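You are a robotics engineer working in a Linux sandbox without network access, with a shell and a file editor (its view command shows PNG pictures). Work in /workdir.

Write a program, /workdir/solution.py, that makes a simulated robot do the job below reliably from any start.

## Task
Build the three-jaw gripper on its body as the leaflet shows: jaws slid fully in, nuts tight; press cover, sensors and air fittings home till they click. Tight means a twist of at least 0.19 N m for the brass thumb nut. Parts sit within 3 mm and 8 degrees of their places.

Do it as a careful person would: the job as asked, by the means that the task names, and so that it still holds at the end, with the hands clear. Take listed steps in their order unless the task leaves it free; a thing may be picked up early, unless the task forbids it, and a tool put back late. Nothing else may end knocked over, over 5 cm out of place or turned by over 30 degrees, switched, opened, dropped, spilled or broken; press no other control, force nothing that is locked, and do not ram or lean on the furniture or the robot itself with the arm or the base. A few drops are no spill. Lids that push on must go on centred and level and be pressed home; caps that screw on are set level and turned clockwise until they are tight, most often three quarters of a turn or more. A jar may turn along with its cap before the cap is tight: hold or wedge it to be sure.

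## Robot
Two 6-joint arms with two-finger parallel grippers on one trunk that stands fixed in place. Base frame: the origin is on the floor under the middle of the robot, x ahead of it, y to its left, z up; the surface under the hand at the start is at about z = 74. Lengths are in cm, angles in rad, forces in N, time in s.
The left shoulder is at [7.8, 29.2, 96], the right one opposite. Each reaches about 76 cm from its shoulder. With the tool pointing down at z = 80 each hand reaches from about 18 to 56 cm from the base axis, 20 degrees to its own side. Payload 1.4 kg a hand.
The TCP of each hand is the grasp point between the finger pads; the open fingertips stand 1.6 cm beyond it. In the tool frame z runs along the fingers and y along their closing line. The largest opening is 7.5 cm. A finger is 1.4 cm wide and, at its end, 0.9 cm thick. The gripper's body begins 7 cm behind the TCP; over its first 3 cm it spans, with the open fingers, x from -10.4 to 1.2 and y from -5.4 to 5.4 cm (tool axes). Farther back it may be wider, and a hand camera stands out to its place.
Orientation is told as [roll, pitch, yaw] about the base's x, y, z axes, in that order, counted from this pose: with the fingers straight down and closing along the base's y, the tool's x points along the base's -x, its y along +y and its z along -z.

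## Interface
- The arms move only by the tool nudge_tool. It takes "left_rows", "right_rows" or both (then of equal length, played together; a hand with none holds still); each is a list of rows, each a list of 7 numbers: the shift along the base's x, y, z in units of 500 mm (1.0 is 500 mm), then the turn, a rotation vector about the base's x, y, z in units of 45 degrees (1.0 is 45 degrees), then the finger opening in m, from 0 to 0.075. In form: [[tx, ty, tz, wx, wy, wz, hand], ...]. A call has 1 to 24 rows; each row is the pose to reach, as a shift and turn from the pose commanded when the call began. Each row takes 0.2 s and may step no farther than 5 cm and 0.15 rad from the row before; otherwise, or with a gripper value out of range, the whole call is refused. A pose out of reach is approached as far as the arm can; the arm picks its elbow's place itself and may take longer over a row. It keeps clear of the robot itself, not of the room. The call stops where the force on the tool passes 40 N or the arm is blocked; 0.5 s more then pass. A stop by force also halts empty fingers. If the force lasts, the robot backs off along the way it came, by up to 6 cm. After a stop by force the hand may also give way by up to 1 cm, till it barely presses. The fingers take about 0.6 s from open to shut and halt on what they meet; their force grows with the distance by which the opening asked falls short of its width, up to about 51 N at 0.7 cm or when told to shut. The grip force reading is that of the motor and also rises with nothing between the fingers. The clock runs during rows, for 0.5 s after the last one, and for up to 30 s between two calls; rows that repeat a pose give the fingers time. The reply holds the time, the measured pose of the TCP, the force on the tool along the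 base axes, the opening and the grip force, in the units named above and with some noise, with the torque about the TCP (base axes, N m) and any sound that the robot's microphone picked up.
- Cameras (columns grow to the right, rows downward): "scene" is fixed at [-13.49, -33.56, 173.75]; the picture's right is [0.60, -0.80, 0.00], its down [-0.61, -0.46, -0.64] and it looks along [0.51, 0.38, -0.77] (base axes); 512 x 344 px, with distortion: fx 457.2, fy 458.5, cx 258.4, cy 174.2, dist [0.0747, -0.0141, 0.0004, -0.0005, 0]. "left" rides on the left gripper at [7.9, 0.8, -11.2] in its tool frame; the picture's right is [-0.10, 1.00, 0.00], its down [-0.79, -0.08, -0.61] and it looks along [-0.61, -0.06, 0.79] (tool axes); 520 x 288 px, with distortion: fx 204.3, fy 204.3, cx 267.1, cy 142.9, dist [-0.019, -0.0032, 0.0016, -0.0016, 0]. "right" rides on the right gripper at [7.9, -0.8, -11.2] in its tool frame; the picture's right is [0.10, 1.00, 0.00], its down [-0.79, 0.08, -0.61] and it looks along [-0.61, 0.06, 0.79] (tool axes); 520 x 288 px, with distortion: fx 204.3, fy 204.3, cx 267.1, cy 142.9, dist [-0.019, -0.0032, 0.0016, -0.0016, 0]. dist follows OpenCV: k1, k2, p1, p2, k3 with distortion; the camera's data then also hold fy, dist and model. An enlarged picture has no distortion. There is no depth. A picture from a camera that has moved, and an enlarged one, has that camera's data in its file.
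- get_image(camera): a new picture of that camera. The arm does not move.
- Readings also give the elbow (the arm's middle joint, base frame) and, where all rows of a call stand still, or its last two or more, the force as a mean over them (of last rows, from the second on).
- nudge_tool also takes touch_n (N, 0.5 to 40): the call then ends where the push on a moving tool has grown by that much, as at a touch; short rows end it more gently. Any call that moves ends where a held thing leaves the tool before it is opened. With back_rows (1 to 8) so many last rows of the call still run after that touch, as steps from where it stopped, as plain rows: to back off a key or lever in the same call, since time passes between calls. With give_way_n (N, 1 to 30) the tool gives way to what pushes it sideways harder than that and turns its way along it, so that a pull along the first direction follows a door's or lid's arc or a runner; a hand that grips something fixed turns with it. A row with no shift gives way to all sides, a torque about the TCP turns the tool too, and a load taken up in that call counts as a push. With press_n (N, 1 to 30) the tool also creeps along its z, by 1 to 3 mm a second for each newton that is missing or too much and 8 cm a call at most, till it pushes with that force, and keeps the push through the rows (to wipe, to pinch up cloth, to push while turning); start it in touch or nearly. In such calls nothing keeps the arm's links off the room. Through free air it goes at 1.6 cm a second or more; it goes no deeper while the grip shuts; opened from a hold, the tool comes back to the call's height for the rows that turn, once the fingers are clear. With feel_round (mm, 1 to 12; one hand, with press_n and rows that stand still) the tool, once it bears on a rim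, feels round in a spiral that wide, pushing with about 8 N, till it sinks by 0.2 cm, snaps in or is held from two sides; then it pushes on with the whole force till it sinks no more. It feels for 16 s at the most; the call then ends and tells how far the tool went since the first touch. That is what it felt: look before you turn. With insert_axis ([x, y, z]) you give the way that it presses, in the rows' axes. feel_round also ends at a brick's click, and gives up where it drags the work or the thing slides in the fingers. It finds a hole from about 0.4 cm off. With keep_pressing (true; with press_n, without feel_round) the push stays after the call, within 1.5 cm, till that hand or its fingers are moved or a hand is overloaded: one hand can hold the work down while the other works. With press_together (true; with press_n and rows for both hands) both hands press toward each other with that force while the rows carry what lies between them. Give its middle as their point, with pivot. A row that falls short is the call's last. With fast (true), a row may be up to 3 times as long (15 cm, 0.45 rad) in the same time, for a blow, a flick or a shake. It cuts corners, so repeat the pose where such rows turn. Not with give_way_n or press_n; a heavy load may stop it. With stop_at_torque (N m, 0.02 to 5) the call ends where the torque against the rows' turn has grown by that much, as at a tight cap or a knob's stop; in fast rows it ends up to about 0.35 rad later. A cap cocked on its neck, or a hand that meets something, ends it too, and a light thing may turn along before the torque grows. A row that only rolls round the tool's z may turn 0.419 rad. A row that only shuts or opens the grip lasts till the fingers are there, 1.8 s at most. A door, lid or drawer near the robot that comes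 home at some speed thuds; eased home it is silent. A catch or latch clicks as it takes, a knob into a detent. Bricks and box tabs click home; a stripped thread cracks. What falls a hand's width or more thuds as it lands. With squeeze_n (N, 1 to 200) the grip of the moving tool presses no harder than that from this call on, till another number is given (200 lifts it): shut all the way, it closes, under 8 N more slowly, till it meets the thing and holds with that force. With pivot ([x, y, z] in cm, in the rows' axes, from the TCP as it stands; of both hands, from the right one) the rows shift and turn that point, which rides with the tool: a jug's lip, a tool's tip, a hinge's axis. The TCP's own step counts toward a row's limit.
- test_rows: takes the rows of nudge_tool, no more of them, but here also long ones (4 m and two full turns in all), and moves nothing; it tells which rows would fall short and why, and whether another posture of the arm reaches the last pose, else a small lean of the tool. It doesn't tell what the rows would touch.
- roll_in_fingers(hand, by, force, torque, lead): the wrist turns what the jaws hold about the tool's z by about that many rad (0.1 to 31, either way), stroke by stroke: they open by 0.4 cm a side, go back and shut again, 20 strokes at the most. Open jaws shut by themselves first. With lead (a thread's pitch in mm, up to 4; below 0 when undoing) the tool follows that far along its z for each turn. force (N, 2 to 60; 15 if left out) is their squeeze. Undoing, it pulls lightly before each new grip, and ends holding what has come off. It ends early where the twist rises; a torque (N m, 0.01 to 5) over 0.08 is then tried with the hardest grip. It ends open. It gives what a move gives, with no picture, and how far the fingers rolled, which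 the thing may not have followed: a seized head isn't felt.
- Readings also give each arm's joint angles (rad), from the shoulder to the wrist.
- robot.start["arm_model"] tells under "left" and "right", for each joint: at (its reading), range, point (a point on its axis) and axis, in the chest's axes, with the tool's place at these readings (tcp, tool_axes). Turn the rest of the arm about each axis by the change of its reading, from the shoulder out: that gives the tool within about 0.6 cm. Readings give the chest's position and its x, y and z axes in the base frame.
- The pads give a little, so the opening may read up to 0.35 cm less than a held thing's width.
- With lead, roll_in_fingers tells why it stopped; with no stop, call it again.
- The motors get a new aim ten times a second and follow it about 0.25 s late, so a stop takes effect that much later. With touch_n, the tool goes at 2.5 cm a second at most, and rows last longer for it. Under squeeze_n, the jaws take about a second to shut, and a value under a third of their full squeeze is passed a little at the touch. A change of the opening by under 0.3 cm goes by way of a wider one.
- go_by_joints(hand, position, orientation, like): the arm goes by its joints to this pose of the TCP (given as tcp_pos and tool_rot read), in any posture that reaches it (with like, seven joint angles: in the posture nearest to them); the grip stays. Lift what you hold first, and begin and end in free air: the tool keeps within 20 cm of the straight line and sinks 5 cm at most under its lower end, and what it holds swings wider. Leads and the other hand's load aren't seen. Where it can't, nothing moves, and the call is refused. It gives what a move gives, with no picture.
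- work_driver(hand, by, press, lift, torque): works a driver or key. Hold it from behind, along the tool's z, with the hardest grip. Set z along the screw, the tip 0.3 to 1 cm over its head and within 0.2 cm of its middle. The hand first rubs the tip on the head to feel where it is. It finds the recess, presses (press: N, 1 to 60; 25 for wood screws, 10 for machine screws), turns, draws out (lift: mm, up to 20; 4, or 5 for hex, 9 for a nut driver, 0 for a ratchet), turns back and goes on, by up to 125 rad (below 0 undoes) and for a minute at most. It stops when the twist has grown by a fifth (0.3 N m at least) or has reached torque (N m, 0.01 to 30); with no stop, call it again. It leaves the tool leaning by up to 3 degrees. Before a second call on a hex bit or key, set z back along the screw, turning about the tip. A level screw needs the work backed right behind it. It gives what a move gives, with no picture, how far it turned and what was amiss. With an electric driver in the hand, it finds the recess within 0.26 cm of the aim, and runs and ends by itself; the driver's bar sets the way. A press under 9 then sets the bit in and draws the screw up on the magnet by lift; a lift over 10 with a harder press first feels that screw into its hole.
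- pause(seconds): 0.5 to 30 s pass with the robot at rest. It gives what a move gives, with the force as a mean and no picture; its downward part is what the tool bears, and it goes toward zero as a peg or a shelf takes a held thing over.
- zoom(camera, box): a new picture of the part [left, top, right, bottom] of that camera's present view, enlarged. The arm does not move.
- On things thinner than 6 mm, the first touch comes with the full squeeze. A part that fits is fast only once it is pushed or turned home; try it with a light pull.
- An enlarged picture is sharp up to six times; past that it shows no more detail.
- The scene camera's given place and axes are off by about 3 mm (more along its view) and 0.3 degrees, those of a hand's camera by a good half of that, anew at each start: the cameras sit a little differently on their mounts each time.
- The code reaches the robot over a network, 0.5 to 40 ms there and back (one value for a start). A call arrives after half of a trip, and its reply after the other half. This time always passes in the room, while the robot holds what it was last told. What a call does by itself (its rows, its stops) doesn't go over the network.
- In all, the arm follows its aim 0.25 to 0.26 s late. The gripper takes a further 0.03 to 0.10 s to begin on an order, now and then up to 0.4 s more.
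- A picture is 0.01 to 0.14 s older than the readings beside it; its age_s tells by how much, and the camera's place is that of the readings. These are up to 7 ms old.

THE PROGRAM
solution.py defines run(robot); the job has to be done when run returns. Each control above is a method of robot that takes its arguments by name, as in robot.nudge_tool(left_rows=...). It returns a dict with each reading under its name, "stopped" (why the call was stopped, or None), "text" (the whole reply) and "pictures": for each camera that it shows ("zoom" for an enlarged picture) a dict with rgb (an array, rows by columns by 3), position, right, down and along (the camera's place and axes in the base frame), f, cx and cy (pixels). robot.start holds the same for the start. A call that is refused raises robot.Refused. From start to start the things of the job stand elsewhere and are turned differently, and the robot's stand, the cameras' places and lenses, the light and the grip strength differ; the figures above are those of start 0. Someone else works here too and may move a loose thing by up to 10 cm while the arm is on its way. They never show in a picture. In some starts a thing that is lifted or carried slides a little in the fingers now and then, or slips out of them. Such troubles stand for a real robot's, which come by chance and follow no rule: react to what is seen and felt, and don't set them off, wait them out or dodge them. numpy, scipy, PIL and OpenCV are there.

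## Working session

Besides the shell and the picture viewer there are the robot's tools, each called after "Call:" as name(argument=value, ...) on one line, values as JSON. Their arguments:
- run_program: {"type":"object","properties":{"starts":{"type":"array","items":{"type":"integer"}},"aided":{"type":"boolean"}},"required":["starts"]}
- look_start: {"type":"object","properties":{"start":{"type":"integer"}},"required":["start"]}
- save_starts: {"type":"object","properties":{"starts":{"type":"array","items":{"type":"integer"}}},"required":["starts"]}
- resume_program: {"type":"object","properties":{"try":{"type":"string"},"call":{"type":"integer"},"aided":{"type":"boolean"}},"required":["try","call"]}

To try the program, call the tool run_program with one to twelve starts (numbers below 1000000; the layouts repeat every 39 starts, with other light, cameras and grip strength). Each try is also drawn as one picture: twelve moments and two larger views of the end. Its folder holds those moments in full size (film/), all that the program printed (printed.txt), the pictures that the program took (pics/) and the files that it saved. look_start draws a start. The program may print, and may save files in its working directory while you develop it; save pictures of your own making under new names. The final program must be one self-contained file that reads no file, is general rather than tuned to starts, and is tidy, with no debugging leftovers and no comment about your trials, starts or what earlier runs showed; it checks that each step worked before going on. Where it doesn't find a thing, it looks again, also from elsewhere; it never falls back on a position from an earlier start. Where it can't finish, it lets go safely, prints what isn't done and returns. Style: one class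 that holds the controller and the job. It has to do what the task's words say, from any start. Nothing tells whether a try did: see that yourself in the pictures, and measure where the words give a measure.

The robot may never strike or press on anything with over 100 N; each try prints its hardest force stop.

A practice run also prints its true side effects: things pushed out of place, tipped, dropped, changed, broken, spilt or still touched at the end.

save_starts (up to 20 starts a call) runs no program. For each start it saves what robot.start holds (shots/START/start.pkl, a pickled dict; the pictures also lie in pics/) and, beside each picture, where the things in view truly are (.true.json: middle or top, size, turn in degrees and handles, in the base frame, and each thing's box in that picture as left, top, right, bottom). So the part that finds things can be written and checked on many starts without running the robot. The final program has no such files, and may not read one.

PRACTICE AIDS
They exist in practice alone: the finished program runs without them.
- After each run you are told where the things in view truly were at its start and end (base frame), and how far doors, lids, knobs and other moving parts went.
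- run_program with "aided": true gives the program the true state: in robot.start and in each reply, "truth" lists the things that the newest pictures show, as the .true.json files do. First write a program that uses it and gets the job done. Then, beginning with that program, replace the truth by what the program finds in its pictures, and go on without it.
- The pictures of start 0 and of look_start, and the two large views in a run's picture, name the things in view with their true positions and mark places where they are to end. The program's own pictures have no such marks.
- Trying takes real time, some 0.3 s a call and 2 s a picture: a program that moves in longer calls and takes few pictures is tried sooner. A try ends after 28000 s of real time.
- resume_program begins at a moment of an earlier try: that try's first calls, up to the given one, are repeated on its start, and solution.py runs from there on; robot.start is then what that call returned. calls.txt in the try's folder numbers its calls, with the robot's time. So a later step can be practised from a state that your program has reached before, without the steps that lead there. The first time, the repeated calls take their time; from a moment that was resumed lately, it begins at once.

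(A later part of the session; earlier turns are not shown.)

Call:
run_program(starts=[2,5,41])

```text
start 2: the program crashed; ended at 57 s after 73 calls; force stops 0; side effects: none; picture: runs/011_start2/film.png
truly, at the start (base frame, cm): red buffer ring middle [34.1, 47.8, 74.6], turned 9.0 degrees; steel piston middle [62.5, 9.9, 75.7], turned -40.0 degrees; dark steel jaw middle [64.1, 44.7, 76.9], turned -179.0 degrees; blue stepped block middle [45.1, 57.4, 75.1], turned -135.0 degrees; green grip sleeve middle [38.0, -9.9, 75.1], turned 60.0 degrees; dark steel jaw middle [47.4, 41.9, 76.9], turned -153.0 degrees; blue stepped block middle [39.7, 37.4, 75.1], turned -118.0 degrees; green grip sleeve middle [38.1, -15.3, 75.1], turned -133.0 degrees; dark steel jaw middle [65.2, 37.3, 76.9], turned 178.0 degrees; blue stepped block middle [32.6, 31.6, 75.1], turned 90.0 degrees; green grip sleeve middle [29.1, 9.4, 75.1], turned -58.0 degrees; black round cover middle [35.2, 23.5, 74.7], turned 83.0 degrees; brass thumb nut middle [30.9, 15.0, 74.7], turned -55.0 degrees; brass thumb nut middle [63.1, -7.0, 74.7], turned 3.0 degrees; brass thumb nut middle [33.0, -31.0, 74.7], turned 136.0 degrees; orange sensor middle [60.5, 1.1, 76.7], turned -155.0 degrees
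truly, at the end (base frame, cm): red buffer ring middle [34.1, 47.8, 74.6], turned 9.0 degrees; steel piston middle [62.5, 9.9, 75.7], turned -40.0 degrees; dark steel jaw middle [64.1, 44.7, 76.9], turned -179.0 degrees; blue stepped block middle [45.1, 57.4, 75.1], turned -135.0 degrees; green grip sleeve middle [38.0, -9.9, 75.1], turned 60.0 degrees; dark steel jaw middle [47.4, 41.9, 76.9], turned -153.0 degrees; blue stepped block middle [39.7, 37.4, 75.1], turned -118.0 degrees; green grip sleeve middle [38.1, -15.3, 75.1], turned -133.0 degrees; dark steel jaw middle [65.2, 37.3, 76.9], turned 178.0 degrees; blue stepped block middle [32.6, 31.6, 75.1], turned 90.0 degrees; green grip sleeve middle [29.1, 9.4, 75.1], turned -58.0 degrees; black round cover middle [35.2, 23.5, 74.7], turned 83.0 degrees; brass thumb nut middle [30.9, 15.0, 74.7], turned -55.0 degrees; brass thumb nut middle [63.1, -7.0, 74.7], turned 3.0 degrees; brass thumb nut middle [33.0, -31.0, 74.7], turned 136.0 degrees; orange sensor middle [60.5, 1.1, 76.7], turned -155.0 degrees
-0.0053]
1 0.028000000000000025 [0.0226 0.0166 0.0257 0.0267 0.0224 0.0204] [-0.0054 -0.0114 -0.0023 -0.0013 -0.0056 -0.0076]
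1 0.03200000000000003 [0.0273 0.0174 0.0289 0.0274 0.0276 0.0222] [-0.0047 -0.0146 -0.0031 -0.0046 -0.0044 -0.0098]
steps
[-0.011  -0.0061  0.005  -0.0192 -0.045  -0.002 ] [0.01   0.0179 0.0019 0.0029 0.0094 0.0021]
[ 0.048   0.0193 -0.0639 -0.0632 -0.0084 -0.0104] [-0.001  -0.0168  0.0052  0.0082  0.0054  0.0077]
[-0.1775 -0.0168 -0.0267  0.0141  0.0014 -0.0198] [ 0.003   0.0248  0.0056 -0.0043  0.0028  0.0059]
[ 0.127   0.0225  0.0486  0.0999 -0.0104  0.0205] [-0.0069 -0.0159 -0.0017 -0.0094 -0.0016 -0.007 ]
[ 0.0246 -0.0162 -0.0068 -0.0996  0.0108 -0.0006] [-0.0069  0.0153  0.0222  0.0055 -0.0012 -0.0011]
[-0.0855 -0.0092 -0.0002  0.0646  0.0281  0.0074] [ 0.0033  0.0214 -0.0072 -0.003  -0.0067 -0.0005]
[ 0.0078 -0.0014  0.0427  0.0451 -0.0583  0.0515] [-0.0067  0.016  -0.0117 -0.0056  0.0087 -0.0069]
[ 0.1002  0.0101 -0.0062 -0.0843  0.1206  0.0206] [-0.0065 -0.0194  0.0081  0.0004 -0.0066 -0.0087]
[ 0.0231  0.0354 -0.0026 -0.0334 -0.0648 -0.0463] [-0.0062 -0.0107  0.0009  0.0118  0.0018  0.0102]
[-0.1454 -0.0178  0.0082  0.0688 -0.0535 -0.0683] [ 0.0029  0.0175  0.0055 -0.0147  0.0073  0.0078]
[ 0.036  -0.077   0.0484 -0.039   0.0659  0.011 ] [-0.0037  0.0188 -0.0116  0.006  -0.0025 -0.0014]
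[ 0.0993  0.0997 -0.0356 -0.0816 -0.0071  0.0399] [-0.0054 -0.006   0.0081  0.0098  0.0043 -0.0086]
[-0.0179 -0.0687  0.0413  0.0232 -0.0319  0.0137] [ 0.0057  0.0222 -0.01   -0.0112  0.0081 -0.0074]
[-0.0485  0.102  -0.0684  0.0463  0.0023 -0.0904] [ 0.0049 -0.0068  0.0033  0.0007 -0.0038  0.0035]
degauss
Traceback (most recent call last):
  File "solution.py", line 20, in run
    J.play([q+A*(1-k//2/11.)*(-1)**(k//2) for k in range(24)]); print(J.q()-J.qc)
    ~~~~~~^^^^^^^^^^^^^^^^^^^^^^^^^^^^^^^^^^^^^^^^^^^^^^^^^^^^
  File "/workdir/dev/jc.py", line 20, in play
    r=s.D.upd(s.D.r.nudge_tool(**{s.h+'_rows':rows},**kw))
              ~~~~~~~~~~~~~~~~^^^^^^^^^^^^^^^^^^^^^^^^^^^
Refused: row 3 steps farther than a row can; nothing moved

start 5: the program crashed; ended at 57 s after 73 calls; force stops 0; side effects: none; picture: runs/011_start5/film.png
truly, at the start (base frame, cm): red buffer ring middle [43.5, 26.8, 74.6], turned 113.0 degrees; steel piston middle [67.2, 35.2, 75.7], turned 107.0 degrees; dark steel jaw middle [43.6, 13.3, 76.9], turned -126.0 degrees; blue stepped block middle [31.4, 19.9, 75.1], turned 44.0 degrees; green grip sleeve middle [58.9, 13.7, 75.1], turned 142.0 degrees; dark steel jaw middle [52.7, 39.9, 76.9], turned -67.0 degrees; blue stepped block middle [44.2, 39.6, 75.1], turned -168.0 degrees; green grip sleeve middle [38.8, 14.1, 75.1], turned -180.0 degrees; dark steel jaw middle [61.5, 21.4, 76.9], turned -171.0 degrees; blue stepped block middle [50.0, 13.2, 75.1], turned -56.0 degrees; green grip sleeve middle [35.8, -38.0, 75.1], turned 93.0 degrees; black round cover middle [65.4, -8.7, 74.7], turned -109.0 degrees; brass thumb nut middle [44.4, -19.5, 74.7], turned -112.0 degrees; brass thumb nut middle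 [58.8, -9.1, 74.7], turned -150.0 degrees; brass thumb nut middle [65.4, -15.7, 74.7], turned -168.0 degrees; orange sensor middle [35.6, 0.2, 76.7], turned 118.0 degrees
truly, at the end (base frame, cm): red buffer ring middle [43.5, 26.8, 74.6], turned 113.0 degrees; steel piston middle [67.2, 35.2, 75.7], turned 107.0 degrees; dark steel jaw middle [43.6, 13.3, 76.9], turned -126.0 degrees; blue stepped block middle [31.4, 19.9, 75.1], turned 44.0 degrees; green grip sleeve middle [58.9, 13.7, 75.1], turned 142.0 degrees; dark steel jaw middle [52.7, 39.9, 76.9], turned -67.0 degrees; blue stepped block middle [44.2, 39.6, 75.1], turned -168.0 degrees; green grip sleeve middle [38.8, 14.1, 75.1], turned -180.0 degrees; dark steel jaw middle [61.5, 21.4, 76.9], turned -171.0 degrees; blue stepped block middle [50.0, 13.2, 75.1], turned -56.0 degrees; green grip sleeve middle [35.8, -38.0, 75.1], turned 93.0 degrees; black round cover middle [65.4, -8.7, 74.7], turned -109.0 degrees; brass thumb nut middle [44.4, -19.5, 74.7], turned -112.0 degrees; brass thumb nut middle [58.8, -9.1, 74.7], turned -150.0 degrees; brass thumb nut middle [65.4, -15.7, 74.7], turned -168.0 degrees; orange sensor middle [35.6, 0.2, 76.7], turned 118.0 degrees
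5]
1 0.028000000000000025 [0.0223 0.0115 0.0266 0.0201 0.0196 0.0251] [-0.0057 -0.0165 -0.0014 -0.0079 -0.0084 -0.0029]
1 0.03200000000000003 [0.0268 0.0201 0.0267 0.0268 0.0261 0.0261] [-0.0052 -0.0119 -0.0053 -0.0052 -0.0059 -0.0059]
steps
[-0.0122 -0.0045  0.0024 -0.0143 -0.0432 -0.0022] [ 0.0084  0.0222 -0.0029  0.0073  0.0096  0.0058]
[ 0.0484  0.0182 -0.0669 -0.0613 -0.0057 -0.0175] [-0.0021 -0.0136 -0.0026  0.0145  0.0083  0.0043]
[-0.1779 -0.029  -0.0118  0.0055  0.0002 -0.0151] [ 0.0014  0.0156  0.0127 -0.0066  0.0046  0.0071]
[ 0.1293  0.0254  0.0518  0.0925 -0.0057  0.0148] [-0.0061 -0.022   0.0086 -0.019   0.005  -0.0116]
[ 0.0262 -0.0028 -0.0362 -0.0849  0.0025  0.0027] [-0.0045  0.0226  0.0031  0.0105 -0.0029 -0.0023]
[-0.088  -0.0204  0.0151  0.0588  0.0251  0.0016] [ 0.0031  0.0174 -0.0111 -0.0038 -0.0114 -0.0075]
[ 0.0105  0.0008  0.0477  0.0454 -0.0515  0.0588] [-0.0042  0.0142 -0.0105 -0.006   0.0108 -0.0066]
[ 0.0981  0.0155 -0.0034 -0.0774  0.1169  0.0232] [-0.006  -0.0159  0.0121  0.007  -0.0082 -0.0058]
[ 0.0241  0.0269 -0.0016 -0.0433 -0.0597 -0.0495] [-0.0047 -0.0156  0.0058  0.0084  0.0053  0.0099]
[-0.1458 -0.0075  0.002   0.0824 -0.0538 -0.0694] [ 0.0041  0.0228  0.0041 -0.0044  0.0104  0.0064]
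[ 0.0346 -0.0853  0.0498 -0.0489  0.0577  0.0067] [-0.004   0.0157 -0.0115  0.0063 -0.0076 -0.007 ]
[ 0.1004  0.0956 -0.0346 -0.0901 -0.002   0.0487] [-0.0046 -0.0132  0.0092  0.0016  0.0043 -0.0054]
[-0.017  -0.0613  0.038   0.0388 -0.032   0.0119] [ 0.0074  0.0225 -0.0122 -0.0038  0.008  -0.0061]
[-0.0499  0.094  -0.0596  0.0325  0.0016 -0.0836] [ 0.0052 -0.0145  0.0098 -0.0056 -0.0046  0.0116]
degauss
Traceback (most recent call last):
  File "solution.py", line 20, in run
    J.play([q+A*(1-k//2/11.)*(-1)**(k//2) for k in range(24)]); print(J.q()-J.qc)
    ~~~~~~^^^^^^^^^^^^^^^^^^^^^^^^^^^^^^^^^^^^^^^^^^^^^^^^^^^^
  File "/workdir/dev/jc.py", line 20, in play
    r=s.D.upd(s.D.r.nudge_tool(**{s.h+'_rows':rows},**kw))
              ~~~~~~~~~~~~~~~~^^^^^^^^^^^^^^^^^^^^^^^^^^^
Refused: row 3 steps farther than a row can; nothing moved

start 41: the program crashed; ended at 58 s after 73 calls; force stops 0; side effects: none; picture: runs/011_start41/film.png
truly, at the start (base frame, cm): red buffer ring middle [34.1, 47.8, 74.6], turned 9.0 degrees; steel piston middle [62.5, 9.9, 75.7], turned -40.0 degrees; dark steel jaw middle [64.1, 44.7, 76.9], turned -179.0 degrees; blue stepped block middle [45.1, 57.4, 75.1], turned -135.0 degrees; green grip sleeve middle [38.0, -9.9, 75.1], turned 60.0 degrees; dark steel jaw middle [47.4, 41.9, 76.9], turned -153.0 degrees; blue stepped block middle [39.7, 37.4, 75.1], turned -118.0 degrees; green grip sleeve middle [38.1, -15.3, 75.1], turned -133.0 degrees; dark steel jaw middle [65.2, 37.3, 76.9], turned 178.0 degrees; blue stepped block middle [32.6, 31.6, 75.1], turned 90.0 degrees; green grip sleeve middle [29.1, 9.4, 75.1], turned -58.0 degrees; black round cover middle [35.2, 23.5, 74.7], turned 83.0 degrees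; brass thumb nut middle [30.9, 15.0, 74.7], turned -55.0 degrees; brass thumb nut middle [63.1, -7.0, 74.7], turned 3.0 degrees; brass thumb nut middle [33.0, -31.0, 74.7], turned 136.0 degrees; orange sensor middle [60.5, 1.1, 76.7], turned -155.0 degrees
truly, at the end (base frame, cm): red buffer ring middle [34.1, 47.8, 74.6], turned 9.0 degrees; steel piston middle [62.5, 9.9, 75.7], turned -40.0 degrees; dark steel jaw middle [64.1, 44.7, 76.9], turned -179.0 degrees; blue stepped block middle [45.1, 57.4, 75.1], turned -135.0 degrees; green grip sleeve middle [38.0, -9.9, 75.1], turned 60.0 degrees; dark steel jaw middle [47.4, 41.9, 76.9], turned -153.0 degrees; blue stepped block middle [39.7, 37.4, 75.1], turned -118.0 degrees; green grip sleeve middle [38.1, -15.3, 75.1], turned -133.0 degrees; dark steel jaw middle [65.2, 37.3, 76.9], turned 178.0 degrees; blue stepped block middle [32.6, 31.6, 75.1], turned 90.0 degrees; green grip sleeve middle [29.1, 9.4, 75.1], turned -58.0 degrees; black round cover middle [35.2, 23.5, 74.7], turned 83.0 degrees; brass thumb nut middle [30.9, 15.0, 74.7], turned -55.0 degrees; brass thumb nut middle [63.1, -7.0, 74.7], turned 3.0 degrees; brass thumb nut middle [33.0, -31.0, 74.7], turned 136.0 degrees; orange sensor middle [60.5, 1.1, 76.7], turned -155.0 degrees
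-0.0089]
1 0.028000000000000025 [0.021  0.0114 0.026  0.0232 0.0194 0.0236] [-0.007  -0.0166 -0.002  -0.0048 -0.0086 -0.0044]
1 0.03200000000000003 [0.0283 0.0138 0.037  0.0227 0.0263 0.0268] [-0.0037 -0.0182  0.005  -0.0093 -0.0057 -0.0052]
steps
[-0.0139 -0.0026  0.0017 -0.012  -0.0468 -0.0049] [0.0082 0.0178 0.0067 0.0055 0.0063 0.0037]
[ 0.0493  0.0174 -0.0615 -0.0694 -0.0012 -0.0073] [-0.0014 -0.0187  0.0125  0.0046  0.0095  0.0125]
[-0.1756 -0.0228 -0.0195  0.0073 -0.0019 -0.0252] [ 0.0045  0.0167  0.0201 -0.0148  0.0037  0.0052]
[ 0.1235  0.0229  0.0424  0.1006 -0.0094  0.0193] [-0.0089 -0.0235  0.0066 -0.0191  0.0003 -0.009 ]
[ 0.0251  0.0002 -0.0276 -0.0859  0.0069 -0.0018] [-0.0084  0.0242  0.0098  0.0094 -0.0031 -0.0042]
[-0.0885 -0.0265  0.0187  0.0515  0.0294  0.0049] [-0.0013  0.0128 -0.0008 -0.0123 -0.0073 -0.0062]
[ 0.0133  0.0003  0.0459  0.0555 -0.0573  0.0528] [-0.0058  0.0092 -0.002  -0.0044  0.0091 -0.0113]
[ 0.1     0.0187 -0.012  -0.0769  0.1184  0.0226] [-0.0057 -0.0177  0.012   0.0091 -0.0084 -0.011 ]
[ 0.0241  0.0245  0.0007 -0.0537 -0.0596 -0.0476] [-0.0045 -0.0198  0.0081  0.0001  0.0051  0.0066]
[-0.1482 -0.0067  0.002   0.0941 -0.0543 -0.0621] [ 0.0019  0.0195  0.0065 -0.001   0.0098  0.0104]
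[ 0.0352 -0.0821  0.0422 -0.0522  0.0631  0.0099] [-0.0055  0.0157 -0.0168  0.0063 -0.0028  0.0002]
[ 0.0986  0.0971 -0.0314 -0.0779 -0.0087  0.0381] [-0.0079 -0.0117  0.0071  0.0138  0.0024 -0.0089]
[-0.0189 -0.0769  0.0576  0.0148 -0.0347  0.0133] [ 0.0021  0.0083  0.0053 -0.0156  0.0034 -0.0081]
[-0.047   0.1032 -0.0666  0.0382  0.0053 -0.0862] [ 0.0029 -0.0195  0.0204 -0.0117 -0.0055  0.007 ]
degauss
Traceback (most recent call last):
  File "solution.py", line 20, in run
    J.play([q+A*(1-k//2/11.)*(-1)**(k//2) for k in range(24)]); print(J.q()-J.qc)
    ~~~~~~^^^^^^^^^^^^^^^^^^^^^^^^^^^^^^^^^^^^^^^^^^^^^^^^^^^^
  File "/workdir/dev/jc.py", line 20, in play
    r=s.D.upd(s.D.r.nudge_tool(**{s.h+'_rows':rows},**kw))
              ~~~~~~~~~~~~~~~~^^^^^^^^^^^^^^^^^^^^^^^^^^^
Refused: row 3 steps farther than a row can; nothing moved
```

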